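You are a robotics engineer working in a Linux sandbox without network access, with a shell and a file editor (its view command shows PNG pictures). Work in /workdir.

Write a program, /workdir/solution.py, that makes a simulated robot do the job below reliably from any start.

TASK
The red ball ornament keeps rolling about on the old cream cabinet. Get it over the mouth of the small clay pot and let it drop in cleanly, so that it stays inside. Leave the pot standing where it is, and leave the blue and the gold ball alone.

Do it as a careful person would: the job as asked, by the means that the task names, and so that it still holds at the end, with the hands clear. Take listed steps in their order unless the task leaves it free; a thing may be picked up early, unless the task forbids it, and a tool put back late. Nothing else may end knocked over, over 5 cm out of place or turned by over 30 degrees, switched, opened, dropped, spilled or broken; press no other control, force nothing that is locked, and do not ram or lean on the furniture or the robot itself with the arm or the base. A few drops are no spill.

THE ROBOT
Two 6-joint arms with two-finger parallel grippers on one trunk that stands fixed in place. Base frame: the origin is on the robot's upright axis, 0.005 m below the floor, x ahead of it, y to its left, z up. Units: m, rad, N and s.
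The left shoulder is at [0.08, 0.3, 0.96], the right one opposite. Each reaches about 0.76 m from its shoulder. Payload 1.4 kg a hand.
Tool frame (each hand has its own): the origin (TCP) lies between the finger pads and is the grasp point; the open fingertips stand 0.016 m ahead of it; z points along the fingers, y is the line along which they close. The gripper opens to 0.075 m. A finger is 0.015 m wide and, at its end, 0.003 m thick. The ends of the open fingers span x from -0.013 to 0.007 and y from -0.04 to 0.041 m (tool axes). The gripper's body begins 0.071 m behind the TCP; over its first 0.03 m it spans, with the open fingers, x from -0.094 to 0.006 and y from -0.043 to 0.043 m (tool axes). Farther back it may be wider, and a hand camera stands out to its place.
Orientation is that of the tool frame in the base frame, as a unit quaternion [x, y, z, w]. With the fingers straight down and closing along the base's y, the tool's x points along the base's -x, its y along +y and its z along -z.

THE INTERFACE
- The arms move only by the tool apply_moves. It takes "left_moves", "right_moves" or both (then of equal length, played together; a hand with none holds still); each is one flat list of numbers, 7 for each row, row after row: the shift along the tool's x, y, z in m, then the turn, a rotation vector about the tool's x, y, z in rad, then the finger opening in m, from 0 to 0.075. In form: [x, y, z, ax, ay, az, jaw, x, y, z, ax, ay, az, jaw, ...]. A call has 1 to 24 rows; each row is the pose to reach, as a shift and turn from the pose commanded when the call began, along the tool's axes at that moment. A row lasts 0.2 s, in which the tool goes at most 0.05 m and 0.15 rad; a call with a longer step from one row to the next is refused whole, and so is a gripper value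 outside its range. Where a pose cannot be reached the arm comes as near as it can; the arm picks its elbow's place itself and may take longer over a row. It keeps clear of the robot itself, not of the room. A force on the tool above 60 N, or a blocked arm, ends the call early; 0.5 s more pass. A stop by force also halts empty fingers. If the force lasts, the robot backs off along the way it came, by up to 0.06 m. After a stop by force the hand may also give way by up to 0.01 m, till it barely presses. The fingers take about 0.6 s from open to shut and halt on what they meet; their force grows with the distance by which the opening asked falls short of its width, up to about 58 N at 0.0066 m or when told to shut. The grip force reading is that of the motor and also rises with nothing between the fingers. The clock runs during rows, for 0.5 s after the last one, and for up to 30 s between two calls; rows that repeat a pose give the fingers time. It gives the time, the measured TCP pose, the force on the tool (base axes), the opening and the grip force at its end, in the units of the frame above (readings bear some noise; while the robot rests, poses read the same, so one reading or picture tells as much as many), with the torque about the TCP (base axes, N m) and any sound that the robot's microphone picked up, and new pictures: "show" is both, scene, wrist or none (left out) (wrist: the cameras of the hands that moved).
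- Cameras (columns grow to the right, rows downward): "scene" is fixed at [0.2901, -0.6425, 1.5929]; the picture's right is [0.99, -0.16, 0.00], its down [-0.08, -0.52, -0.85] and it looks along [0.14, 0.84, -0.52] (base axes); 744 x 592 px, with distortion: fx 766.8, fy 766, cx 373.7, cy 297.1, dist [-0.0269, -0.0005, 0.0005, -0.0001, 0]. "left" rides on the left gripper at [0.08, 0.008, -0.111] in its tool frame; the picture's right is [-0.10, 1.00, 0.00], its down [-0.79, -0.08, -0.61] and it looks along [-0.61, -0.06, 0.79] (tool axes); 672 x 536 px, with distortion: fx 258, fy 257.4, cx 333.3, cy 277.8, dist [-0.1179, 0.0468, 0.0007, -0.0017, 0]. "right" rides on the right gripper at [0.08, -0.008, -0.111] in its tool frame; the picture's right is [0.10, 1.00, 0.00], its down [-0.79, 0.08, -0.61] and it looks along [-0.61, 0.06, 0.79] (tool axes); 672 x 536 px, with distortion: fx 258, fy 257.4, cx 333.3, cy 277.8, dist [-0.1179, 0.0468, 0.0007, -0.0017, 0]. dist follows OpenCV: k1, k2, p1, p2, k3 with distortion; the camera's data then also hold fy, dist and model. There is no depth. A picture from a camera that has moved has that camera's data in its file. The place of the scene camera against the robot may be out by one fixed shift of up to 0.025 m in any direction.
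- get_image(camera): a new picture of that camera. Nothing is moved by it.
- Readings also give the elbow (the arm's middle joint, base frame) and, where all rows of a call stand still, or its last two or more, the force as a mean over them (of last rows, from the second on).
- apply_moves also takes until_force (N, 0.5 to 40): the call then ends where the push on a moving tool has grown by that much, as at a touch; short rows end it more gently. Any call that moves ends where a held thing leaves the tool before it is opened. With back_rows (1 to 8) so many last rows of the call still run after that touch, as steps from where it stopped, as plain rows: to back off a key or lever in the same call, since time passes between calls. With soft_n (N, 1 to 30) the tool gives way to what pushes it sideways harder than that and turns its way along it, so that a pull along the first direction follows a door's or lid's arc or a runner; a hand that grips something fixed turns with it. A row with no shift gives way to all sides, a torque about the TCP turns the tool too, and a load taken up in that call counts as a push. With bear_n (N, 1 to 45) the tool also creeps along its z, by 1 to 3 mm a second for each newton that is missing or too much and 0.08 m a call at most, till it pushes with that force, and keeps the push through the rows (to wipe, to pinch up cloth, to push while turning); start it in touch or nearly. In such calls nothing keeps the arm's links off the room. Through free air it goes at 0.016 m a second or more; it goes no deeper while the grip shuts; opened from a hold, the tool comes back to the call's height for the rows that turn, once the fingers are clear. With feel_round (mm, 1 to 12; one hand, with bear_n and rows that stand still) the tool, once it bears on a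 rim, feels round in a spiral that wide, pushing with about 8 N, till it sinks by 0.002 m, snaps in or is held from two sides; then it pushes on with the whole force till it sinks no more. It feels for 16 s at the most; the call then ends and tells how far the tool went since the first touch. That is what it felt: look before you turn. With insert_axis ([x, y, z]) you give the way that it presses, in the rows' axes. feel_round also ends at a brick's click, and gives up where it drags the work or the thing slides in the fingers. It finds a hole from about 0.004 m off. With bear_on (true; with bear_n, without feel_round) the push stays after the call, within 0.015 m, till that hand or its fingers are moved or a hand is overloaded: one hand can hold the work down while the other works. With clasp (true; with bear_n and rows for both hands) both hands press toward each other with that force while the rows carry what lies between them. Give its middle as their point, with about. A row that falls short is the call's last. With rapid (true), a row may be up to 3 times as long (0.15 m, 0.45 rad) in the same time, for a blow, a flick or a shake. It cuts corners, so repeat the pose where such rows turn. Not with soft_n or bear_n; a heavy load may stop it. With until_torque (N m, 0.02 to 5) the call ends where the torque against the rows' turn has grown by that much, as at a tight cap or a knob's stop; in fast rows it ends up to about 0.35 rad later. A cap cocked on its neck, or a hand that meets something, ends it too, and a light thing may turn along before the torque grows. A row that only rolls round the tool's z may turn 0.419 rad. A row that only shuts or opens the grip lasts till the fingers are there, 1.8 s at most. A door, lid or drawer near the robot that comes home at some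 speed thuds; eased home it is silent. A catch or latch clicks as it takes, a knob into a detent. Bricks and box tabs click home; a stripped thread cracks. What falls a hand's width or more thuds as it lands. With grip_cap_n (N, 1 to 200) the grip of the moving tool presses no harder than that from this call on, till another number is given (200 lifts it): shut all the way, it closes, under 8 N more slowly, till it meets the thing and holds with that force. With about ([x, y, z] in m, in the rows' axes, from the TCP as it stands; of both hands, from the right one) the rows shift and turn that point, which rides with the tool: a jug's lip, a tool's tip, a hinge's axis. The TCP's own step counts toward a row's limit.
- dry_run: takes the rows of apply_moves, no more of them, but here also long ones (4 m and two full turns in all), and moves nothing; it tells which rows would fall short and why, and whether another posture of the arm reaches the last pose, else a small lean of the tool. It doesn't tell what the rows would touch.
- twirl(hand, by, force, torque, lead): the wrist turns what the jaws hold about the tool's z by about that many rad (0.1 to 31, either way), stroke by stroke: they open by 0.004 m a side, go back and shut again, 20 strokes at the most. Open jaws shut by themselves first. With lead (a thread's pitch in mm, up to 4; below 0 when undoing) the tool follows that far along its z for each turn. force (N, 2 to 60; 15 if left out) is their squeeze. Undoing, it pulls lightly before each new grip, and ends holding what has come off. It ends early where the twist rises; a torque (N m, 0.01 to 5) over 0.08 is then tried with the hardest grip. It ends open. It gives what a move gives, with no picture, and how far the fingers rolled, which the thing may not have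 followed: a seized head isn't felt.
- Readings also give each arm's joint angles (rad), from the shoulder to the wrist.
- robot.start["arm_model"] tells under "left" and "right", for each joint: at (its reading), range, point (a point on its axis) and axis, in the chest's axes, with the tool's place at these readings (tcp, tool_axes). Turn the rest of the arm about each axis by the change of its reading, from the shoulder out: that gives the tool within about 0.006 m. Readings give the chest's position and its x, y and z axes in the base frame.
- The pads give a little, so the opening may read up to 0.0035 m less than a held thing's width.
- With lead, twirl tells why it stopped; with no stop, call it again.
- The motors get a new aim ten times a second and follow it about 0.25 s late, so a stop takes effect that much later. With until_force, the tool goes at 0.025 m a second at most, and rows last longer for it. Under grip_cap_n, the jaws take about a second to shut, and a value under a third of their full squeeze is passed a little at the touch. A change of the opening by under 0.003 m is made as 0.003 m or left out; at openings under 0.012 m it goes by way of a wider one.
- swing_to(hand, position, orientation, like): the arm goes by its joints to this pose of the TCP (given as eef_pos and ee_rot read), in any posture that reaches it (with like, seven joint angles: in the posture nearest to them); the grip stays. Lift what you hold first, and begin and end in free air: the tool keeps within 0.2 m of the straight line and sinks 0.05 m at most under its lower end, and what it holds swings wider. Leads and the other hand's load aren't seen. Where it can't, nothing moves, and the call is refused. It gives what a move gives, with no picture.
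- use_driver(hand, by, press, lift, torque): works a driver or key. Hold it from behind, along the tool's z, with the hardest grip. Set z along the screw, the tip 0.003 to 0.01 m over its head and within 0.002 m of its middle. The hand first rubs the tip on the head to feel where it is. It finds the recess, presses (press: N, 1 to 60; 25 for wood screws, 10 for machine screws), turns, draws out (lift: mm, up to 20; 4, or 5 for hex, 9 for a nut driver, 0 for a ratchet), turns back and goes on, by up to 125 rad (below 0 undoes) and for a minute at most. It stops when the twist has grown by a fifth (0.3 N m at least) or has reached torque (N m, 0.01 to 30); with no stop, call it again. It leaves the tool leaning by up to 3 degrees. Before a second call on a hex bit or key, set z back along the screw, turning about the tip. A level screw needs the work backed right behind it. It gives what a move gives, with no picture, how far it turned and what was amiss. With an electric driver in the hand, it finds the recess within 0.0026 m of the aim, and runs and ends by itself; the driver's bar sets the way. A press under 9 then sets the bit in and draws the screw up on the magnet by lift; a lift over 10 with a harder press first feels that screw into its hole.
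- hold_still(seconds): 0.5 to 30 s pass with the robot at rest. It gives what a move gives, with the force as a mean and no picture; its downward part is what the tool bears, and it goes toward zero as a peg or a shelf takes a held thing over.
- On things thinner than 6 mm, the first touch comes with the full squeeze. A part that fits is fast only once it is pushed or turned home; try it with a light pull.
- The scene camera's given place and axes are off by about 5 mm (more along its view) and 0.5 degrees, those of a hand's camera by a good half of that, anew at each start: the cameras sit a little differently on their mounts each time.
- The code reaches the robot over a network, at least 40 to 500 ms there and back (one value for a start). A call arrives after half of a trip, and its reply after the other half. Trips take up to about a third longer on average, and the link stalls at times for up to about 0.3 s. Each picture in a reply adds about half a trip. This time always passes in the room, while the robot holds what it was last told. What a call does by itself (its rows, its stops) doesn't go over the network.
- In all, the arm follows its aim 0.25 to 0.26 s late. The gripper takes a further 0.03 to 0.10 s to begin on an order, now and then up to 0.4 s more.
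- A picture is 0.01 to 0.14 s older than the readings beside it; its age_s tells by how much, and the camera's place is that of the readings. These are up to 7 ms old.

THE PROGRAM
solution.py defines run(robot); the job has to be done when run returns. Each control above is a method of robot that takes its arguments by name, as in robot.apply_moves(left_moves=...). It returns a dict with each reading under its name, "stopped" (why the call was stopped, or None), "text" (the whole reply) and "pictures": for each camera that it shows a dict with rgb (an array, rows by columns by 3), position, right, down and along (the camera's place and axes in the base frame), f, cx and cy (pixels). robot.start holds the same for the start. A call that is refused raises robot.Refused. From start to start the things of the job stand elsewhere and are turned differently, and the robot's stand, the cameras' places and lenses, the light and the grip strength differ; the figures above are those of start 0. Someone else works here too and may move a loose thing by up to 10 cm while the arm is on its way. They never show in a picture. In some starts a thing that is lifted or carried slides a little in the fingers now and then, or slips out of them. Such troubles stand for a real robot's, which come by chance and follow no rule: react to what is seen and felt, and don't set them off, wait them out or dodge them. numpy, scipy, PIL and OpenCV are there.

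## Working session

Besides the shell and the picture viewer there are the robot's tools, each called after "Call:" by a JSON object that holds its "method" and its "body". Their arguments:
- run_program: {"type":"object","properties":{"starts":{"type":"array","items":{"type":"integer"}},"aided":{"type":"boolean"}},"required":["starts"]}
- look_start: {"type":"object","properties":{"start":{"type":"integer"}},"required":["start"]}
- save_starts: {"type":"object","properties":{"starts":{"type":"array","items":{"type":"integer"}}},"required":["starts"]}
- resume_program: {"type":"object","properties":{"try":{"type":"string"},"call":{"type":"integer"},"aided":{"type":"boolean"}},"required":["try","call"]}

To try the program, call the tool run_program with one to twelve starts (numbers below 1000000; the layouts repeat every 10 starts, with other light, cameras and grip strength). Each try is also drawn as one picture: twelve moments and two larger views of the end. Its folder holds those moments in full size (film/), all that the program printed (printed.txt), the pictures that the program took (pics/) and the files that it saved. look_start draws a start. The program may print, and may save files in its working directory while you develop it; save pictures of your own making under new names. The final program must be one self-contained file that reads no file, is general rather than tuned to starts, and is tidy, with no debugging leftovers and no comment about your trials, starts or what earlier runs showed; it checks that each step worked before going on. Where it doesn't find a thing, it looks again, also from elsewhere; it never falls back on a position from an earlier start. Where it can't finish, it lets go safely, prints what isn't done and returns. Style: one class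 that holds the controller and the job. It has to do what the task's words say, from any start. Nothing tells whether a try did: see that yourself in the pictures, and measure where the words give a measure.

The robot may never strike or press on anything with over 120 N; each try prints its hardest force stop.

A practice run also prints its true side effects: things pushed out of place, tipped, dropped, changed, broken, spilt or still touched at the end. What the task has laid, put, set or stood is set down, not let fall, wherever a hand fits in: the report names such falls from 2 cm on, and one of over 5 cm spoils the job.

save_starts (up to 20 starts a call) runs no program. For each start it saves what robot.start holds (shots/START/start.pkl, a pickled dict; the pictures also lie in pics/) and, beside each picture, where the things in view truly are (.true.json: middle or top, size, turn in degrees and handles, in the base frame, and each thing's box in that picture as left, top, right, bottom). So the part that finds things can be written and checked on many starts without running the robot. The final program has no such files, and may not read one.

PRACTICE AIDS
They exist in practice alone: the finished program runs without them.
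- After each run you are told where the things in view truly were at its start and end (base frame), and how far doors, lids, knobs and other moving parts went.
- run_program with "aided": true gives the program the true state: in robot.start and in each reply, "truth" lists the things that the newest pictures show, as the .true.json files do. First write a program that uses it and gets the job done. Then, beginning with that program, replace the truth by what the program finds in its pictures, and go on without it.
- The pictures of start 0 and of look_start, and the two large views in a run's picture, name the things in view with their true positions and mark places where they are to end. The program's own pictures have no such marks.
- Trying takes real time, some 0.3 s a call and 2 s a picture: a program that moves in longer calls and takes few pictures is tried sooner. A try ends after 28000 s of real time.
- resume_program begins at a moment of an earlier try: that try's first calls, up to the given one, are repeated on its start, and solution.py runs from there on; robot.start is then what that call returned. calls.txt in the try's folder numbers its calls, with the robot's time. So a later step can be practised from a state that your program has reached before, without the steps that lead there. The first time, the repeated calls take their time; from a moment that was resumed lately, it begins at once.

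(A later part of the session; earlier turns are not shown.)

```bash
        roll = np.arctan2(dot(back, axes[:, :, 1]), -dot(back, axes[:, :, 0]))
        elbow = shoulder + upper * (np.sin(lean)[:, None] * out + np.cos(lean)[:, None] * UP)
        angles = np.stack([lean, bend, pitch, np.arcsin(swing), roll], 1)
        return angles, upper + fore - span, np.stack([wrist + 0.06 * back, knuckle, (knuckle + elbow) / 2], 1)

    def obstacles(self, hand, with_ball):
        """Upright cylinders: x, y, the height of the upper end and the radius."""
        position, axes = self.pose(OTHER[hand])
        cylinders = [[*(position + axes @ [-0.04, 0, -0.08])[:2], position[2] + 0.3, 0.09]]
        for thing in self.known:
            if thing == "pot":
                cylinders.append([*self.place(thing), POT_RADIUS * self.size(thing)])
            elif thing != "red" or with_ball:
                radius = BALL_RADIUS * self.size(thing)
                cylinders.append([*(self.place(thing) + 0.8 * radius * UP), radius])
                cylinders.append([*(self.place(thing) + (radius + HANGER) * UP), 0.4 * radius])
        return np.array(cylinders)

    def assess(self, hand, positions, axes, gap, with_ball=False, load=None):
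        """For real tool poses: ease of reach, room (1: all that is wanted, 0: none) and the hand's spheres."""
        arm = self.arm[hand]
        angles, spare, links = self.posture(arm, *self.as_read(hand, positions, axes))
        slack = np.minimum(angles - arm["range"][:, 0], arm["range"][:, 1] - angles).min(1)
        ease = np.minimum(spare / 0.02, slack / 0.15)
        finger = FINGER + [0, gap / 2, 0, 0, 0]
        spheres = np.vstack([finger, finger * [1, -1, 1, 1, 1], BODY * [1, SIDE[hand], 1, 1, 1]])
        if load is not None:
            spheres = np.vstack([spheres, [*load, BALL_RADIUS * self.size("red"), 0.025]])
        centres = positions[:, None] + spheres[:, :3] @ axes.transpose(0, 2, 1)
        centres = np.concatenate([centres, links], 1)
        radius, wanted = np.vstack([spheres[:, 3:], [[0.045, 0.03]] * 3]).T
        room = ((centres[..., 2] - radius - self.top) / np.minimum(wanted, 0.02)).min(1)
        for x, y, height, width in self.obstacles(hand, with_ball):
            beside = np.hypot(centres[..., 0] - x, centres[..., 1] - y) - width
            above = centres[..., 2] - height
            distance = np.where((beside > 0) & (above > 0), np.hypot(beside, above), np.maximum(beside, above))
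            room = np.minimum(room, ((distance - radius) / wanted).min(1))
        return ease, room, (centres, radius)

    @staticmethod
    def way_out(axes):
        """The direction, upward and back between the fingers, in which the hand comes and leaves."""
        across = axes[..., 1]
        return unit(UP - across * across[..., 2:] - axes[..., 2])

    def plan(self, hand, target, point, gap, ways):
        """The best tool axes for bringing a point of the hand to a target: (cost, axes).

        ways(axes) gives the offsets from there that the hand also has to pass.
        The cost is infinite where nothing fits."""
        swing, tilt, roll = np.radians(grid(np.arange(-60, 61, 10), np.arange(12, 91, 3), np.arange(-60, 61, 15))).T
        out = target - self.arm[hand]["base"]
        axes = attitude(np.arctan2(out[1], out[0]) + swing, tilt, roll)
        positions = target - axes @ point
        cost = 0.5 * swing ** 2 + 0.3 * roll ** 2 + 0.5 * (tilt - 0.55) ** 2 + 6 * axes[:, 2, 1] ** 2
        ease, room, (centres, radius) = self.assess(hand, positions, axes, gap)
        # What stands behind and beside the work is not mapped: keep to the robot's side of the target.
        beyond = (centres[..., 0] + radius).max(1) - max(target[0] + 0.03, 0.6)
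        aside = (np.abs(centres[..., 1]) + radius).max(1) - max(abs(target[1]) + 0.07, 0.4)
        cost += 20 * (np.maximum(beyond, 0) + np.maximum(aside, 0))
        for offset in ways(axes):
            ease, room = np.minimum((ease, room), self.assess(hand, positions + offset, axes, gap)[:2])
        cost += 1.5 * (1 - np.minimum(ease, 1)) ** 2 + 6 * (1 - np.minimum(room, 1)) ** 2
        cost[(ease < 0.15) | (room < 0.25)] = np.inf
        return cost.min(), axes[cost.argmin()]

    def plan_grasp(self, hand, ball):
        return self.plan(hand, ball, GRIP_POINT, OPEN, lambda axes: [k * self.way_out(axes) for k in (0.03, 0.06, 0.1)])

    def release_point(self):
        """Where the ball's middle is let go: its underside in the mouth, the fingers over the rim."""
        return self.place("pot") + 0.022 * UP

    def plan_drop(self, hand):
        point = GRIP_POINT if self.held is None else self.held
        return self.plan(hand, self.release_point() + 0.005 * UP, point, 0.065, lambda axes: [0.03 * UP])

    # ---- Moving

    def play(self, paths, show=False, **options):
        """Run the hands along paths of poses as they are read. False if a call was cut short."""
        count = max(len(positions) for positions, _ in paths.values()) + 1
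        before = {hand: self.reading(hand) for hand in paths}
        for first in range(0, count, 24):
            moves = {}
            for hand, (positions, axes) in paths.items():
                origin, frame = self.command[hand]
                rows = np.minimum(np.arange(first, min(first + 24, count)), len(positions) - 1)
                moves[hand + "_moves"] = np.c_[
                    (positions[rows] - origin) @ frame, turn_between(frame, axes[rows]),
                    np.full(len(rows), self.jaw[hand])].ravel().tolist()
                self.command[hand] = positions[rows[-1]], axes[rows[-1]]
            reply = self.robot.apply_moves(show="wrist" if show and first + 24 >= count else "none", **moves, **options)
            self.now.update(reply)
            if reply["stopped"]:
                break
        for hand, (origin, frame) in before.items():
            position, axes = self.reading(hand)
            if reply["stopped"] or np.linalg.norm(position - self.command[hand][0]) > 0.025:
                self.command[hand] = position, axes
            travel = np.linalg.norm(position - origin) + 0.2 * np.linalg.norm(turn_between(frame, axes))
            self.loosen(self.slot[hand], np.repeat([0.012, 0.03], 3) * np.sqrt(travel + 0.003))
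        self.seen = set()
        for camera, picture in (reply.get("pictures") or {}).items():
            self.see(camera, picture)
        return not reply["stopped"]

    def shift(self, offset, show=True, **options):
        """Move the working hand slowly by an offset, keeping its axes."""
        position, axes = self.command[self.hand]
        path = interpolate([(position, axes), (position + offset, axes)], 0.008)
        return self.play({self.hand: path}, show, **options)

    def set_jaw(self, opening, show=False, **options):
        self.jaw[self.hand] = opening
        return self.shift(np.zeros(3), show, **options)

    def travel(self, hand, position, axes, show=False):
        """Go to a real pose by the short way that keeps best clear of everything."""
        load = self.held if hand == self.hand else None
        gap = max(self.jaw[hand], self.now[hand + "_finger_gap"])
        ends = [self.corrected(hand, *self.command[hand]), (position, axes)]
        detours = [[(p + rise * UP + back * unit((self.arm[hand]["base"] - p) * [1, 1, 0]), r)
                    for rise in (0, 0.03, 0.06, 0.09, 0.13) for back in (0, 0.05)] for p, r in ends]
        best, least = None, np.inf
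        for vias in itertools.product(*detours):
            way = [ends[0], *vias, ends[1]]
            positions, frames = interpolate([ends[0]] + way, 0.012)
            ease, room, _ = self.assess(hand, positions, frames, gap, load is None, load)
            if ease.min() < min(ease[0], 0.1) - 0.05 or room.min() < min(room[0], 0.3) - 0.1:
                continue
            steps = np.linalg.norm(np.diff(positions, axis=0), axis=1)
            cost = np.sum(steps + 0.3 * (1 - np.minimum(room[1:], 1)) ** 2)
            if cost < least:
                best, least = way, cost
        if best is None:
            return False
        way = [self.as_read(hand, *pose) for pose in best]
        return self.play({hand: interpolate(way, 0.03 if load is None else 0.016)}, show)

    def station(self, hand, pose):
        x, y, height, heading, tilt = pose
        return np.array([x, SIDE[hand] * y, self.top + height]), attitude(SIDE[hand] * heading, tilt)

    def go_to_station(self, hand, pose):
        position, axes = self.station(hand, pose)
        return np.linalg.norm(position - self.pose(hand)[0]) < 0.03 or self.travel(hand, position, axes)

    def raise_hands(self):
        """Draw both hands back from the cabinet's edge and lift them to look over the top."""
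        paths = {}
        for hand in SIDE:
            position, axes = self.command[hand]
            back = np.array([PARKED[0], position[1], position[2] + 0.015])
            way = [(position, axes), (back, axes), (back + [0.02, 0, 0.16], attitude(0.0, 0.27)),
                   self.station(hand, LOOKOUTS[0])]
            paths[hand] = interpolate(way, 0.03)
        return self.play(paths)

    # ---- The job

    def ball_on_top(self):
        """Whether the newest pictures showed the ball, and outside the pot."""
        apart = np.linalg.norm((self.place("red") - self.place("pot"))[:2])
        return "red" in self.seen and "pot" in self.known and apart > 0.7 * POT_RADIUS

    def ball_at_rest(self, camera):
        """Watch the ball until it has stopped rolling. False if it is out of this camera's sight."""
        last = None
        for _ in range(15):
            self.look(camera, everywhere=True)
            if not self.ball_on_top():
                return False
            if last is not None and np.linalg.norm(self.place("red") - last) < 0.002:
                break
            last = self.place("red")
            self.robot.hold_still(seconds=0.5)
        return True

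    def search(self):
        """Find the ball and the pot again, from one lookout after another."""
        for pose, hand in itertools.product(LOOKOUTS, (self.hand, OTHER[self.hand])):
            if self.go_to_station(OTHER[hand], PARKED) and self.go_to_station(hand, pose):
                if self.ball_at_rest(hand) or self.ball_at_rest("scene"):
                    return True
        return False

    def choose_grasp(self):
        """Choose the hand; the one that cannot reach the pot would have to pass the ball on."""
        drop = {hand: self.plan_drop(hand)[0] for hand in SIDE}
        grasp = {hand: self.plan_grasp(hand, self.place("red")) for hand in SIDE}
        cost = {hand: grasp[hand][0] + min(drop[hand], drop[OTHER[hand]] + 4)
                + np.linalg.norm(self.pose(hand)[0] - self.place("red")) for hand in SIDE}
        hand = min(cost, key=cost.get)
        if np.isinf(cost[hand]):
            return None
        self.hand = hand
        return grasp[hand][1]

    def grasp_error(self):
        """From the grip point to the ball's middle, in base axes."""
        position, axes = self.pose(self.hand)
        return self.place("red") - position - axes @ GRIP_POINT

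    def close_in(self, out):
        """Bring the open fingers round the ball in shrinking steps. False if anything has moved."""
        places = {thing: self.place(thing) for thing in self.known}
        stand_offs = [0.065, 0.04, 0.02, 0.008, 0.0]
        for _ in range(12):
            if not self.shift(self.grasp_error() + stand_offs[0] * out) or "red" not in self.seen:
                return False
            if any(np.linalg.norm(self.place(thing) - place) > 0.015 for thing, place in places.items()):
                return False
            error = self.grasp_error()
            across = abs(error @ self.pose(self.hand)[1][:, 1])
            if len(stand_offs) > 1 and across < 0.005:
                stand_offs.pop(0)
            elif np.linalg.norm(error) < 0.003:
                return True
        return np.linalg.norm(error) < 0.006

    def holding(self):
        """Whether the ball is still between the fingers; if not, they open again."""
        gap, width = self.now[self.hand + "_finger_gap"], 2 * BALL_RADIUS * self.size("red")
        if self.held is not None and (gap > 0.75 * width or (gap > 0.004 and "red" in self.seen)):
            return True
        self.held = None
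        self.set_jaw(OPEN)
        return False

    def pick_up(self, axes):
        """Grip the ball and lift it off the top. On failure the open hand backs off again."""
        hand, out, ball = self.hand, self.way_out(axes), self.place("red")
        start = ball - axes @ GRIP_POINT + 0.1 * out
        if not (self.go_to_station(OTHER[hand], PARKED) and self.travel(hand, start, axes, show=True)):
            return False
        if "red" not in self.seen or np.linalg.norm(self.place("red") - ball) > 0.02:
            return False
        if self.close_in(out):
            self.held = GRIP_POINT
            self.set_jaw(0.0, show=True, grip_cap_n=GRIP_FORCE)
            if self.holding() and np.linalg.norm(self.held - GRIP_POINT) < 0.011:
                self.shift(0.03 * out)
                if self.holding():
                    return True
            self.held = None
            self.set_jaw(OPEN)
        self.shift(out * max((start - self.pose(hand)[0]) @ out, 0), show=False)
        return False

    def drop_error(self):
        """From the held ball's middle to where it is to be let go, in base axes."""
        position, axes = self.pose(self.hand)
        return self.release_point() - position - axes @ self.held

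    def carry_to_pot(self, axes):
        """Hold the ball over the mouth and lower it there. False if the pot or the ball has moved."""
        pot = self.place("pot")
        if not self.travel(self.hand, self.release_point() + 0.035 * UP - axes @ self.held, axes, show=True):
            return False
        heights = [0.018, 0.007, 0.0]
        for _ in range(10):
            if not self.holding() or "pot" not in self.seen or np.linalg.norm(self.place("pot") - pot) > 0.02:
                return False
            error = self.drop_error()
            aside = np.linalg.norm(error[:2])
            if aside < 0.0035 and abs(error[2]) < 0.005:
                return True
            if len(heights) > 1 and aside < 0.006 and -error[2] < heights[0] + 0.008:
                heights.pop(0)
            if not self.shift(error + heights[0] * UP):
                return False
        error = self.drop_error()
        return self.holding() and "pot" in self.seen and np.linalg.norm(error[:2]) < 0.007 and abs(error[2]) < 0.015

    def let_go(self, out):
        """Open a little so that the ball leaves without a push, then draw away."""
        self.held = None
        self.set_jaw(min(self.now[self.hand + "_finger_gap"] + 0.014, OPEN))
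        self.robot.hold_still(seconds=0.5)
        self.jaw[self.hand] = OPEN
        self.shift(out, show=False)

    def look_for_pot(self):
        """With the ball in the hand, find the pot again."""
        for pose in (None, *LOOKOUTS):
            if pose is None or self.go_to_station(self.hand, pose):
                self.look(self.hand, "scene", everywhere=True)
            if not self.holding() or "pot" in self.seen:
                return "pot" in self.seen
        return False

    def deliver(self):
        """Carry the ball to the pot and let it drop. False if it was not let go there."""
        for _ in range(4):
            cost, axes = self.plan_drop(self.hand)
            if np.isinf(cost):
                break
            if self.carry_to_pot(axes):
                self.let_go(0.03 * UP)
                return True
            if not self.holding() or not ("pot" in self.seen or self.look_for_pot()) or self.held is None:
                break
        return False

    def set_down(self):
        """Put the ball on a free spot between the things, where both hands reach it if there is one."""
        start = self.place("red")
        others = np.array([[*self.place(thing)[:2], start[2]] for thing in self.known - {"red"}])
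        spots = [start + part * (end - start) for end in (*others, others.mean(0)) for part in np.arange(0.1, 0.9, 0.1)]
        spots = [spot for spot in spots if np.linalg.norm(others - spot, axis=1).min() > 0.11] + [start]
        spots.sort(key=lambda spot: max(np.linalg.norm(spot - arm["base"]) for arm in self.arm.values()))
        for spot in spots:
            cost, axes = self.plan_grasp(self.hand, spot)
            out = self.way_out(axes)
            if np.isfinite(cost) and self.travel(self.hand, spot - axes @ self.held + 0.04 * out, axes, show=True):
                for height in (0.015, 0.005, 0.0):
                    if self.holding():
                        position, axes = self.pose(self.hand)
                        self.shift(spot + height * out - position - axes @ self.held)
                self.let_go(0.08 * out)
                self.state[self.slot["red"][:2]] = spot[:2]
            if self.held is None or not self.holding():
                return

    def viewpoints(self, hand):
        """Poses from which the hand's camera looks steeply into the pot, the best first."""
        mouth, picture = self.place("pot"), self.pictures[hand]
        out = unit((mouth - self.arm[hand]["base"]) * [1, 1, 0])
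        slope, swing, tilt, roll = np.radians(
            grid([46, 52, 58, 65], np.arange(-45, 46, 15), np.arange(15, 96, 5), np.arange(-90, 91, 30))).T
        sight = np.cos(slope)[:, None] * out - np.sin(slope)[:, None] * UP
        axes = attitude(np.arctan2(out[1], out[0]) + swing, tilt, roll)
        positions = mouth - 0.2 * sight - axes @ picture["offset"]
        u, v = project(picture, np.einsum("ni,nij->nj", sight, axes @ picture["axes"])).T
        in_view = (np.abs(u - picture["cx"]) < picture["cx"] - 70) & (v > 60) & (v < picture["cy"] - 70)
        ease, room, _ = self.assess(hand, positions, axes, OPEN)
        cost = np.linalg.norm(turn_between(self.pose(hand)[1], axes), axis=1) - 3 * slope
        fine = np.flatnonzero(in_view & (ease > 0.3) & (room > 1) & (positions[:, 0] < max(mouth[0], 0.6)))
        return [(positions[i], axes[i]) for i in fine[np.argsort(cost[fine])]]

    def ball_in_pot(self):
        """Look into the pot with either hand, and with the scene camera."""
        for hand in (self.hand, OTHER[self.hand]):
            poses = self.viewpoints(hand)[:3]
            if poses and self.go_to_station(OTHER[hand], PARKED):
                if any(self.travel(hand, *pose, show=True) for pose in poses) and self.shows_ball_in_pot(hand):
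                    return True
            self.look("scene", everywhere=True)
            if self.ball_on_top():
                return False
            if self.shows_ball_in_pot("scene"):
                return True
        return False

    def work(self):
        """Do the job. Returns what is not done, or None."""
        self.see("scene", self.now["pictures"]["scene"], everywhere=True)
        self.raise_hands()
        self.look(*SIDE, everywhere=True)
        found = self.ball_on_top()
        for _ in range(10):
            if not found and not self.search():
                if "pot" not in self.known:
                    return "the clay pot was not found"
                return None if self.ball_in_pot() else "the red ball was seen neither on the cabinet nor in the pot"
            axes = self.choose_grasp()
            if axes is None:
                return "no hand can safely reach both the red ball and the pot"
            if self.pick_up(axes):
                if self.deliver() and self.ball_in_pot():
                    return None
                if self.held is not None:
                    self.set_down()
                if self.held is not None:
                    return "the red ball could be brought neither to the pot nor back down"
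            found = self.ball_at_rest(self.hand)
        return "the red ball got away at every attempt"

    def run(self):
        try:
            trouble = self.work()
        except self.robot.Refused as refusal:
            trouble = f"the robot refused a move ({refusal})"
            self.command = {hand: self.reading(hand) for hand in SIDE}
        if self.held is not None:
            self.set_down()
        for hand in SIDE:
            self.go_to_station(hand, PARKED)
        print(f"Not done: {trouble}." if trouble else "Done: the red ball lies in the clay pot.")


def run(robot):
    BallIntoPot(robot).run()
E
cat > dev/wrap.py <<'E'


# ---- development recorder
import pickle, time, traceback
_out = []
def _fmt(v):
    if isinstance(v, np.ndarray):
        if v.shape == (3, 3):
            z = v[:, 2]
            return f"<head {np.degrees(np.arctan2(z[1], z[0])):.0f} tilt {np.degrees(np.arccos(-z[2])):.0f} side {np.degrees(np.arcsin(v[2, 1])):.0f}>"
        return str(np.round(v, 4).tolist())
    if isinstance(v, (float, np.floating)): return f"{v:.3f}"
    if isinstance(v, tuple): return "(" + ", ".join(map(_fmt, v)) + ")"
    if isinstance(v, dict): return "{..}"
    return str(v)
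class _Rec:
    def __init__(self, robot):
        self.r = robot; self.start = robot.start; self.Refused = robot.Refused; self.log = [("start", {}, robot.start)]
    def __getattr__(self, name):
        def call(**kw):
            rep = getattr(self.r, name)(**kw); self.log.append((name, kw, rep))
            extra = [l for l in rep["text"].split("\n") if not l.startswith(("time", "left", "right", "chest"))]
            if rep.get("stopped") or extra: _out.append(f"    !! {name} {rep.get('stopped')} {extra}"[:300])
            return rep
        return call
def _trace(name):
    f = getattr(BallIntoPot, name)
    def g(self, *a, **k):
        t = time.process_time(); r = f(self, *a, **k)
        s = f"{self.now['time']:5.1f} #{len(self.robot.log) - 1} {name}({', '.join(map(_fmt, a))}) -> {_fmt(r)}"
        if name == "see":
            s = "    " + s + " " + " ".join(f"{t_}{np.round(self.place(t_)[:2], 3).tolist()}" for t_ in THINGS if t_ in self.seen) + f" top {self.top:.4f} size {self.size('red'):.3f} {self.size('pot'):.3f}"
            if a[0] == self.hand:
                s += f" held {np.round(1000 * self.held, 1)} derr {np.round(1000 * self.drop_error(), 1)} gap {self.now[self.hand + '_finger_gap']}" if self.held is not None else f" gerr {np.round(1000 * self.grasp_error(), 1)}"
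        _out.append(s + f" [{time.process_time() - t:.1f}s]")
        return r
    setattr(BallIntoPot, name, g)
for _n in "see travel plan_grasp plan_drop choose_grasp close_in pick_up carry_to_pot deliver set_down search ball_at_rest ball_in_pot shows_ball_in_pot look_for_pot".split():
    if hasattr(BallIntoPot, _n): _trace(_n)
def run(robot):
    rec = _Rec(robot)
    try:
        BallIntoPot(rec).run()
    finally:
        open("trace.txt", "w").write("\n".join(_out) + "\n")
        pickle.dump(rec.log, open("log.pkl", "wb"))
E
cat core.py dev/wrap.py > solution.py
cat > dev/t_plan.py <<'E'
import sys,time; sys.path[:0]=['/workdir']
from common import *; import solution as S
class R: pass
def mk(s,places=None):
    r=R(); r.start=load(s); r.log=[]; j=S.BallIntoPot(r); n=named(s); n.update(places or {})
    j.state[0]=n['top']
    for k in S.THINGS: j.state[j.slot[k]]=[*n[k][:2],n['potsize'][0]/.099]; j.known.add(k)
    for h in S.SIDE:
        p,a=j.station(h,S.PARKED); j.now[h+'_eef_pos']=p; j.now[h+'_ee_rot']=Rot.from_matrix(a).as_quat(); j.command[h]=(p,a)
    return j
if __name__=='__main__':
  for s in range(10):
    j=mk(s); t=time.time()
    for h in S.SIDE:
        v=j.viewpoints(h)
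        print(s,h,'grasp',S._fmt(j.plan_grasp(h,j.place('red'))),'drop',S._fmt(j.plan_drop(h)),'view',len(v),S._fmt(v[0]) if v else '')
  print(time.time()-t)
E
python3 dev/t_plan.py; df -h /workdir | tail -1
```

```text
0 left grasp (0.000, <head -7 tilt 33 side 0>) drop (0.088, <head -17 tilt 51 side 0>) view 165 ([0.5867, 0.1235, 1.0874], <head -27 tilt 40 side -40>)
0 right grasp (inf, <head -6 tilt 12 side -10>) drop (0.114, <head 23 tilt 57 side -0>) view 90 ([0.5887, -0.0485, 1.0828], <head 33 tilt 45 side 45>)
1 left grasp (inf, <head -95 tilt 12 side -10>) drop (inf, <head -109 tilt 12 side -10>) view 0 
1 right grasp (0.057, <head 7 tilt 48 side -0>) drop (0.028, <head 1 tilt 45 side 0>) view 404 ([0.5862, -0.2552, 1.0918], <head -29 tilt 45 side -45>)
2 left grasp (inf, <head -77 tilt 12 side -10>) drop (0.000, <head -22 tilt 33 side 0>) view 622 ([0.5225, 0.1523, 1.0845], <head -52 tilt 35 side -35>)
2 right grasp (inf, <head -22 tilt 12 side -10>) drop (0.077, <head 44 tilt 54 side -0>) view 50 ([0.5624, 0.0804, 1.1225], <head 44 tilt 60 side 60>)
3 left grasp (inf, <head -92 tilt 12 side -10>) drop (inf, <head -107 tilt 12 side -10>) view 0 
3 right grasp (0.105, <head 11 tilt 48 side 0>) drop (0.028, <head -0 tilt 45 side 0>) view 178 ([0.596, -0.2221, 1.0821], <head -0 tilt 35 side -35>)
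4 left grasp (0.056, <head -45 tilt 48 side 0>) drop (inf, <head -102 tilt 12 side -10>) view 0 
4 right grasp (0.003, <head 17 tilt 36 side 0>) drop (0.041, <head 8 tilt 48 side 0>) view 165 ([0.6018, -0.1435, 1.0779], <head 8 tilt 40 side -40>)
5 left grasp (0.016, <head -5 tilt 33 side 0>) drop (0.276, <head -26 tilt 72 side 0>) view 16 ([0.6838, 0.0847, 1.0889], <head -26 tilt 60 side -60>)
5 right grasp (0.469, <head 47 tilt 48 side 0>) drop (0.250, <head 25 tilt 72 side 0>) view 19 ([0.6835, -0.0938, 1.0893], <head 25 tilt 60 side 60>)
6 left grasp (1.091, <head -24 tilt 48 side 0>) drop (0.181, <head -43 tilt 66 side 0>) view 18 ([0.5805, -0.0785, 1.1135], <head -43 tilt 60 side -60>)
6 right grasp (3.277, <head 21 tilt 54 side 12>) drop (0.003, <head 17 tilt 36 side -0>) view 379 ([0.586, -0.1619, 1.1291], <head 47 tilt 55 side 55>)
7 left grasp (0.000, <head -29 tilt 33 side 0>) drop (0.041, <head -42 tilt 48 side 0>) view 140 ([0.5555, -0.0411, 1.0969], <head -42 tilt 50 side -50>)
7 right grasp (0.136, <head 17 tilt 39 side 0>) drop (0.000, <head 25 tilt 33 side 0>) view 595 ([0.5317, -0.1143, 1.0825], <head 55 tilt 40 side 40>)
8 left grasp (0.195, <head -14 tilt 48 side 0>) drop (0.373, <head -51 tilt 81 side 0>) view 3 ([0.5536, -0.1823, 1.102], <head -51 tilt 70 side -70>)
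8 right grasp (0.102, <head 5 tilt 48 side -0>) drop (0.000, <head 5 tilt 33 side 0>) view 679 ([0.5517, -0.2888, 1.1158], <head 20 tilt 40 side 34>)
9 left grasp (0.000, <head -45 tilt 33 side 0>) drop (0.226, <head -73 tilt 63 side -0>) view 37 ([0.4948, -0.1511, 1.1034], <head -53 tilt 55 side -55>)
9 right grasp (0.000, <head 33 tilt 33 side 0>) drop (0.000, <head 14 tilt 33 side 0>) view 846 ([0.4756, -0.1989, 1.1131], <head 29 tilt 30 side 14>)
0.268343448638916
/dev/vda        252G  2.4G   79G   3% /
```

```bash
cd /workdir && wc -l core.py && sed -n 1,420p core.py
```

```text
865 core.py
"""Drop the red ball ornament into the clay pot.

The balls and the pot are found by colour, and their outlines are fitted to the
edges in the pictures. A Kalman filter joins these sightings into the places and
sizes of the things, the height of the cabinet top and the error of each camera
and hand. The hand is steered by its own camera onto the ball and over the pot.
"""
import itertools

import cv2
import numpy as np
from scipy.optimize import least_squares
from scipy.spatial.transform import Rotation

UP = np.array([0.0, 0.0, 1.0])
SIDE = {"left": 1, "right": -1}
OTHER = {"left": "right", "right": "left"}
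THINGS = ("pot", "blue", "gold", "red")

# Shapes at size 1; the real sizes and the height of the top are measured.
BALL_RADIUS = 0.0255
HANGER = 0.015
POT_PROFILE = np.array([[0.0321, 0.0], [0.0449, 0.071], [0.0486, 0.071], [0.0495, 0.0929]])
POT_RADIUS, POT_HEIGHT = POT_PROFILE[-1]
POT_WALL = 0.0065

# The space in front of the robot that is searched.
SEARCH_X, SEARCH_Y = (0.33, 1.0), (-0.48, 0.58)
SEARCH_HEIGHT, SEARCH_SPREAD = 0.9, 0.03

OPEN = 0.075
GRIP_FORCE = 10
GRIP_POINT = np.array([-0.005, 0.0, 0.002])

# The hand as spheres in tool axes: x, y, z, radius and the clearance wanted.
# A finger's y counts from its pad.
FINGER = np.array([
    [0.003, 0.0015, 0.013, 0.003, 0.006], [-0.009, 0.0015, 0.013, 0.003, 0.006],
    [0.003, 0.0025, 0.0, 0.003, 0.008], [-0.016, 0.0025, 0.0, 0.003, 0.008],
    [0.002, 0.004, -0.014, 0.0045, 0.01], [-0.024, 0.004, -0.014, 0.0045, 0.01],
    [-0.001, 0.008, -0.03, 0.008, 0.015], [-0.032, 0.008, -0.03, 0.008, 0.015],
    [-0.006, 0.014, -0.052, 0.015, 0.02], [-0.033, 0.014, -0.052, 0.015, 0.02],
    [-0.06, 0.014, -0.055, 0.015, 0.02], [-0.083, 0.014, -0.058, 0.015, 0.02]])
BODY = np.array(
    [[x, y, -0.085, 0.022, 0.03] for x in (-0.012, -0.045, -0.078) for y in (-0.027, 0.027)]
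    + [[-0.044, 0.0, z, 0.035, 0.03] for z in (-0.13, -0.17)]
    + [[x, 0.005, -0.123, 0.012, 0.03] for x in (0.01, 0.035, 0.06)]
    + [[0.088, 0.009, -0.122, 0.017, 0.03]])
# Outline of an open finger as the hand's camera sees it: x, y, z and the way out along y.
FINGER_EDGE = np.array([
    [0.006, 0.0408, 0.012, 1], [0.006, 0.0422, 0.004, 1], [0.006, 0.0437, -0.004, 1],
    [0.006, 0.0452, -0.012, 1], [0.006, 0.0486, -0.02, 1], [0.006, 0.0519, -0.028, 1],
    [-0.011, 0.0384, 0.012, -1], [-0.0162, 0.0381, 0.004, -1], [-0.0214, 0.038, -0.004, -1],
    [-0.0266, 0.038, -0.012, -1], [-0.0318, 0.038, -0.02, -1], [-0.037, 0.0381, -0.028, -1]])

# Poses of the left hand (the right one mirrors them): x, y, height over the top, heading, tilt.
PARKED = (0.27, 0.3, 0.04, 0.0, 0.0)
LOOKOUTS = ((0.36, 0.2, 0.255, -0.35, 0.66), (0.46, 0.3, 0.26, -0.05, 0.8), (0.45, 0.1, 0.26, -0.5, 0.85))


def unit(v):
    return v / np.maximum(np.linalg.norm(v, axis=-1, keepdims=True), 1e-12)


def dot(a, b):
    return np.sum(a * b, axis=-1)


def ramp(v, zero, one):
    return np.clip((v - zero) / (one - zero), 0, 1)


def grid(*axes):
    return np.stack(np.meshgrid(*axes), -1).reshape(-1, len(axes))


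def turned(vector):
    return Rotation.from_rotvec(vector).as_matrix()


def turn_between(a, b):
    return Rotation.from_matrix(a.T @ b).as_rotvec()


def attitude(heading, tilt, roll=0.0):
    """Tool axes with the fingers leaning from straight down toward a heading."""
    angles = np.stack(np.broadcast_arrays(heading, np.pi - tilt, roll), -1)
    return Rotation.from_euler("ZYZ", angles).as_matrix()


def interpolate(poses, step):
    """Positions and axes in even steps along a chain of poses, without the first."""
    positions, axes = [], []
    for (p0, r0), (p1, r1) in zip(poses, poses[1:]):
        turn = turn_between(r0, r1)
        count = 1 + int(max(np.linalg.norm(p1 - p0) / step, np.linalg.norm(turn) / 0.1))
        part = np.arange(1, count + 1)[:, None] / count
        positions.append(p0 + part * (p1 - p0))
        axes.append(r0 @ turned(part * turn))
    return np.concatenate(positions), np.concatenate(axes)


def project(picture, points):
    """Pixels of points in camera axes; what is not ahead lands far outside the picture."""
    ahead = points[..., 2] > 0.4 * np.linalg.norm(points, axis=-1)
    depth = np.where(ahead, points[..., 2], 1)
    x, y = points[..., 0] / depth, points[..., 1] / depth
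    k1, k2, p1, p2, k3 = picture.get("dist", np.zeros(5))
    q = x * x + y * y
    gain = 1 + q * (k1 + q * (k2 + q * k3))
    u = picture["f"] * (x * gain + 2 * p1 * x * y + p2 * (q + 2 * x * x)) + picture["cx"]
    v = picture.get("fy", picture["f"]) * (y * gain + p1 * (q + 2 * y * y) + 2 * p2 * x * y) + picture["cy"]
    return np.where(ahead[..., None], np.stack([u, v], -1), -1e4)


def sample(image, pixels):
    """Image values at a table of pixels; NaN outside the picture."""
    pixels = pixels.astype(np.float32)
    return cv2.remap(image, pixels[..., 0], pixels[..., 1], cv2.INTER_LINEAR, borderValue=(np.nan,) * 3)


class BallIntoPot:
    """The controller and the job."""

    def __init__(self, robot):
        self.robot = robot
        self.now = dict(robot.start)
        self.arm = {hand: self.measure_arm(hand) for hand in SIDE}
        self.command = {hand: self.reading(hand) for hand in SIDE}
        self.jaw = dict.fromkeys(SIDE, OPEN)
        self.mount = {hand: np.zeros(3) for hand in SIDE}
        self.finger_views = {hand: [] for hand in SIDE}
        self.pictures = {}
        self.white = {}
        self.known = set()
        self.seen = set()
        self.hand = "left"
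        self.held = None  # the ball's middle in tool axes while it is in the hand
        self.start_filter()
        for camera, picture in robot.start["pictures"].items():
            self.keep_picture(camera, picture)

    # ---- The estimate of where everything is

    def start_filter(self):
        """State: the top's height; x, y and size of each thing; shift and turn of each camera."""
        parts = {"top": ([SEARCH_HEIGHT], [SEARCH_SPREAD]), "scene": ([0] * 6, [0.015] * 3 + [0.008] * 3)}
        parts.update({hand: ([0] * 6, [0.007] * 3 + [0.05] * 3) for hand in SIDE})
        parts.update({thing: ([np.mean(SEARCH_X), 0, 1], [0.5, 0.5, 0.015]) for thing in THINGS})
        self.slot, mean, spread = {}, [], []
        for name, (values, spreads) in parts.items():
            self.slot[name] = len(mean) + np.arange(len(values))
            mean += values
            spread += spreads
        self.state = np.array(mean, float)
        self.covariance = np.diag(np.square(spread))
        sizes = [self.slot[thing][2] for thing in THINGS]
        self.covariance[np.ix_(sizes, sizes)] += 0.04 ** 2

    def loosen(self, slots, spread):
        self.covariance[slots, slots] += np.square(spread)

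    @property
    def top(self):
        return self.state[0]

    def size(self, thing):
        return self.state[self.slot[thing][2]]

    def place(self, thing, state=None):
        """The middle of a ball, or of the pot's mouth."""
        state = self.state if state is None else state
        x, y, size = state[self.slot[thing]]
        return np.array([x, y, state[0] + size * (POT_HEIGHT if thing == "pot" else BALL_RADIUS)])

    def reading(self, hand):
        return np.array(self.now[hand + "_eef_pos"]), Rotation.from_quat(self.now[hand + "_ee_rot"]).as_matrix()

    def corrected(self, name, position, axes, state=None):
        """The real pose that goes with a pose as it is read."""
        error = (self.state if state is None else state)[self.slot[name]]
        return position + error[:3], axes @ turned(error[3:])

    def as_read(self, hand, position, axes):
        error = self.state[self.slot[hand]]
        return position - error[:3], axes @ turned(-error[3:])

    def pose(self, hand):
        return self.corrected(hand, *self.reading(hand))

    def eye(self, camera, state=None):
        """Place and axes of a camera when it took its newest picture."""
        picture = self.pictures[camera]
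        position, axes = self.corrected(camera, *picture["carrier"], state)
        return position + axes @ (picture["offset"] + self.mount.get(camera, 0)), axes @ picture["axes"]

    def fuse(self, camera, thing, fit, moved):
        """Take a sighting into the estimate, unless it contradicts it."""
        def miss(state):
            position, axes = self.eye(camera, state)
            centre = (self.place(thing, state) - position) @ axes / state[self.slot[thing][2]]
            return np.r_[centre, fit["lean"] @ axes[2]] - fit["pose"]

        covariance, state = self.covariance.copy(), self.state
        if moved:
            covariance[self.slot[thing][:2], self.slot[thing][:2]] += 0.3 ** 2
        for _ in range(3):
            error = miss(state)
            slope = np.array([miss(state + step) - error for step in 1e-5 * np.eye(len(state))]).T / 1e-5
            surprise = -error - slope @ (self.state - state)
            weight = np.linalg.inv(slope @ covariance @ slope.T + fit["noise"])
            gain = covariance @ slope.T @ weight
            state = self.state + gain @ surprise
        if surprise @ weight @ surprise > 20:
            return False
        keep = np.eye(len(state)) - gain @ slope
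        self.state, self.covariance = state, keep @ covariance @ keep.T + gain @ fit["noise"] @ gain.T
        return True

    # ---- Seeing

    def keep_picture(self, camera, picture):
        """Store a picture with the pose of what carries the camera, and its place on that."""
        position = np.array(picture["position"])
        axes = np.array([picture["right"], picture["down"], picture["along"]]).T
        origin, frame = self.reading(camera) if camera in SIDE else (position, axes)
        self.pictures[camera] = dict(
            picture, carrier=(origin, frame), offset=(position - origin) @ frame, axes=frame.T @ axes,
            smooth=cv2.GaussianBlur(np.asarray(picture["rgb"], np.float32), (0, 0), 0.8))

    def fit_mount(self, hand):
        """Find how the camera sits on the hand from the outline of the open fingers."""
        picture, views = self.pictures[hand], self.finger_views[hand]
        views.append(np.log(picture["smooth"].mean(2) + 8))
        light = np.mean(views, 0)
        edge = np.vstack([FINGER_EDGE, FINGER_EDGE * [1, -1, 1, -1]])
        best = np.zeros(3)
        for step, width in ((0.002, 3), (0.0005, 1.5)):
            shifts = best + step * grid(*[np.arange(-6, 7)] * 3)
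            pixels = project(picture, (edge[:, :3] - picture["offset"] - shifts[:, None]) @ picture["axes"])
            out = edge[:, 3:] * [width, 0]
            contrast = np.tanh(2 * (sample(light, pixels + out) - sample(light, pixels - out))).mean(1)
            best = shifts[np.argmax(np.nan_to_num(contrast) - 200 * dot(shifts, shifts))]
        self.mount[hand] = best

    def sort_colours(self, camera):
        """How well each pixel matches each thing, with the cabinet top as white."""
        picture = self.pictures[camera]
        red, green, blue = np.log(picture["smooth"] + 8).transpose(2, 0, 1)
        tones = np.dstack([red - green, green - blue, green])
        position, axes = self.eye(camera)
        spots = grid(np.arange(0.4, 0.85, 0.015), np.arange(-0.35, 0.4, 0.015), [self.top])
        top = sample(tones, project(picture, (spots - position) @ axes)[None])[0]
        top = top[np.abs(top[:, 0]) < 0.2]
        if len(top) > 20:
            self.white[camera] = np.median(top[top[:, 2] >= np.median(top[:, 2])], 0)
        white = self.white.get(camera, (0.0, 0.1))
        warm, yellow = tones[..., 0] - white[0], tones[..., 1] - white[1]
        gold = ramp(yellow - 1.3 * warm, 0.15, 0.4) * ramp(warm, 0.04, 0.12)
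        picture["warm"] = warm
        picture["match"] = {
            "red": ramp(warm, 0.55, 1.05) * ramp(warm - yellow, -0.2, 0.1),
            "blue": ramp(-warm - yellow, 0.4, 0.7) * ramp(-yellow, 0.1, 0.2),
            "pot": ramp(warm, 0.1, 0.22) * ramp(warm, 1.25, 0.95) * (1 - gold),
            "gold": gold}

    @staticmethod
    def outline(thing, centres, up):
        """Points round the outline of a thing of size 1 at each centre, in camera axes."""
        centres = centres[:, None]
        if thing != "pot":
            across = unit(np.cross(centres, up))
            over = unit(np.cross(centres, across))
            radius = BALL_RADIUS / np.sqrt(np.maximum(1 - BALL_RADIUS ** 2 / dot(centres, centres), 0.1))
            angle = np.linspace(0, 2 * np.pi, 40, endpoint=False)[:, None]
            return centres + radius[..., None] * (np.cos(angle) * across + np.sin(angle) * over)
        high = -centres @ up
        level = -centres - high[..., None] * up
        toward = unit(level)

        def grazing(low, upper):
            radius = low[0] + (high + POT_HEIGHT - low[1]) * (upper[0] - low[0]) / (upper[1] - low[1])
            return np.arccos(np.clip(radius / np.linalg.norm(level, axis=-1), -1, 0.99))

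        foot, neck, collar, rim = POT_PROFILE
        body_angle, collar_angle = grazing(foot, neck), grazing(collar, rim)
        side = np.vstack([np.linspace(foot, neck, 11)[1:9], np.linspace(collar, rim, 5)[1:4]])
        side_angle = np.hstack([body_angle.repeat(8, 1), collar_angle.repeat(3, 1)])
        part = np.linspace(0.02, 0.98, 20)
        rim_angle = collar_angle + 2 * part * (np.pi * (high > 0) - collar_angle)
        angle = np.hstack([body_angle * np.linspace(-0.95, 0.95, 12), side_angle, rim_angle, -side_angle[:, ::-1]])
        profile = np.vstack([[foot] * 12, side, [rim] * 20, side[::-1]])
        outward = np.cos(angle)[..., None] * toward + np.sin(angle)[..., None] * np.cross(up, toward)
        return centres + profile[:, :1] * outward + (profile[:, 1:] - POT_HEIGHT) * up

    def colour_score(self, picture, thing, centres, up):
        """High where the thing's colour fills its outline and ends there."""
        ring = project(picture, self.outline(thing, centres, up)[:, ::2])
        middle = ring.mean(1, keepdims=True)
        core, inside, outside = (
            sample(picture["match"][thing], middle + k * (ring - middle)) for k in (0.45, 0.85, 1.2))
        return np.nan_to_num((core + inside) / 2 - 0.8 * inside * np.nan_to_num(outside, nan=0.5)).mean(1)

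    def find(self, camera, thing, places, step):
        """Fit the thing to the best of the given places (base frame); None if it is at none."""
        picture = self.pictures[camera]
        position, axes = self.eye(camera)
        centres, up = (places - position) @ axes, axes[2]
        middles = project(picture, centres - (thing == "pot") * 0.3 * POT_HEIGHT * up)
        likely = sample(cv2.blur(picture["match"][thing], (7, 7)), middles[None])[0] > 0.25
        centres = centres[likely & (np.linalg.norm(centres, axis=1) > 0.07)]
        if not len(centres):
            return None
        centres = centres[np.argsort(-self.colour_score(picture, thing, centres, up))[:8]]
        for part in (0.6, 0.4, 0.2):
            near = centres[:, None] + part * step * grid(*[[-1, 0, 1]] * 3)
            scores = self.colour_score(picture, thing, near.reshape(-1, 3), up).reshape(len(near), -1)
            centres = near[np.arange(len(near)), scores.argmax(1)]
        if scores.max() < 0.4:
            return None
        return self.fit_edges(picture, thing, centres[scores.max(1).argmax()], up)

    @staticmethod
    def edges_near(picture, thing, ring, reach):
        """Across each point of an outline, the sharpest edge at which the thing's colour ends."""
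        along = unit(np.roll(ring, -1, 0) - np.roll(ring, 1, 0))
        normal = along[:, ::-1] * [1, -1]
        normal *= np.sign(dot(normal, ring - ring.mean(0)))[:, None]
        offsets = np.arange(-reach - 4, reach + 4.1, 0.5)
        lines = ring[:, None] + offsets[:, None] * normal[:, None]
        match, colour = sample(picture["match"][thing], lines), sample(picture["smooth"], lines)
        fall = (match[:, :-16] + match[:, 4:-12] - match[:, 12:-4] - match[:, 16:]) / 2
        ends = np.nan_to_num(ramp(fall, 0.15, 0.5))
        sharp = np.nan_to_num(np.linalg.norm(colour[:, 9:-7] - colour[:, 7:-9], axis=2))
        rows, best = np.arange(len(ring)), (sharp * ends)[:, 1:-1].argmax(1) + 1
        before, peak, after = (sharp[rows, best + k] for k in (-1, 0, 1))
        found = (ends[rows, best] > 0.5) & (peak >= np.maximum(before, after)) & (peak > 3)
        offset = offsets[8:-8][best] + 0.25 * (before - after) / np.minimum(before - 2 * peak + after, -1e-6)
        return found, (ring + offset[:, None] * normal)[found], normal[found]

    def fit_edges(self, picture, thing, centre, up):
        """The centre and lean (camera axes, size 1) that put the outline on the picture's edges."""
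        across = unit(np.cross(up, centre))
        lean = np.array([across, np.cross(up, across)])

        def ring(pose):
            return project(picture, self.outline(thing, pose[None, :3], unit(up + pose[3:] @ lean))[0])

        def misses(pose):
            return np.r_[dot(ring(pose)[found] - points, normals), 5 * pose[3:]]

        pose = np.r_[centre, 0, 0]
        pixels = picture["f"] * (POT_RADIUS if thing == "pot" else BALL_RADIUS) / np.linalg.norm(centre)
        for reach in (int(0.25 * pixels) + 2, int(0.1 * pixels) + 2, 3):
            found, points, normals = self.edges_near(picture, thing, ring(pose), reach)
            if found.sum() < 12:
                return None
            slack = max(0.5, 0.012 * pixels, reach / 8)
            pose = least_squares(misses, pose, loss="cauchy", f_scale=slack, max_nfev=15,
                                 x_scale=[0.001] * 3 + [0.02] * 2).x
        error = misses(pose)
        close = np.r_[np.abs(error[:-2]) < 2 * slack, True, True]
        support = (close.sum() - 2) / len(found)
        score = self.colour_score(picture, thing, pose[None, :3], unit(up + pose[3:] @ lean))[0]
        if support < 0.35 or score < 0.45:
            return None
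        slope = np.array([misses(pose + step) - error for step in 1e-6 * np.eye(5)])[:, close] / 1e-6
        noise = (1.2 / support) ** 2 * np.linalg.inv(slope @ slope.T) + np.diag([0, 0, 0, 0.01, 0.01]) ** 2
        noise[:3, :3] += 0.01 ** 2 * np.outer(pose[:3], pose[:3]) + 0.0005 ** 2 * np.eye(3)
        return {"pose": pose, "lean": lean, "noise": noise, "support": support,
                "sure": support > 0.55 and score > 0.6}

    def search_places(self, thing, everywhere):
        place = self.place(thing)
        spread = 0.015 if self.known else SEARCH_SPREAD
        places = grid(np.arange(*SEARCH_X, 0.015), np.arange(*SEARCH_Y, 0.015), place[2] + spread * np.arange(-1, 2))
        return places if everywhere else places[np.linalg.norm(places - place, axis=1) < 0.14]

    def see(self, camera, picture, everywhere=False):
        """Update the estimate from a new picture."""
        self.keep_picture(camera, picture)
        if camera in SIDE and self.now[camera + "_finger_gap"] > OPEN - 0.001 and len(self.finger_views[camera]) < 4:
            self.fit_mount(camera)
        self.sort_colours(camera)
        self.loosen(self.slot["red"][:2], 0.01)
        self.loosen(self.slot["pot"][:2], 0.001)
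        fits = {}
        for thing in THINGS:
            if (everywhere or thing in self.known) and (thing != "red" or self.held is None):
                fit = self.find(camera, thing, self.search_places(thing, everywhere), 0.015)
                if fit:
                    fits[thing] = fit
        for thing in sorted(fits, key=lambda name: (name == "red", -fits[name]["support"])):
            fit = fits[thing]
            may_move = fit["sure"] or thing == "red"
            if self.fuse(camera, thing, fit, False) or (may_move and self.fuse(camera, thing, fit, True)):
                self.known.add(thing)
                self.seen.add(thing)
        if self.held is not None and camera == self.hand:
            self.see_held_ball()

    def see_held_ball(self):
        position, axes = self.pose(self.hand)
        span = np.arange(-0.04, 0.041, 0.01)
        fit = self.find(self.hand, "red", position + grid(span, [0.0], span) @ axes.T, 0.01)
        if fit and fit["sure"]:
            picture = self.pictures[self.hand]
            held = picture["offset"] + self.mount[self.hand] + picture["axes"] @ fit["pose"][:3] * self.size("red")
            if np.linalg.norm(held) < 0.05:
                self.held = held
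                self.seen.add("red")

    def look(self, *cameras, everywhere=False):
        self.seen = set()
        for camera in cameras:
            reply = self.robot.get_image(camera=camera)
            self.now.update(reply)
            self.see(camera, reply["pictures"][camera], everywhere)

    def shows_ball_in_pot(self, camera):
```

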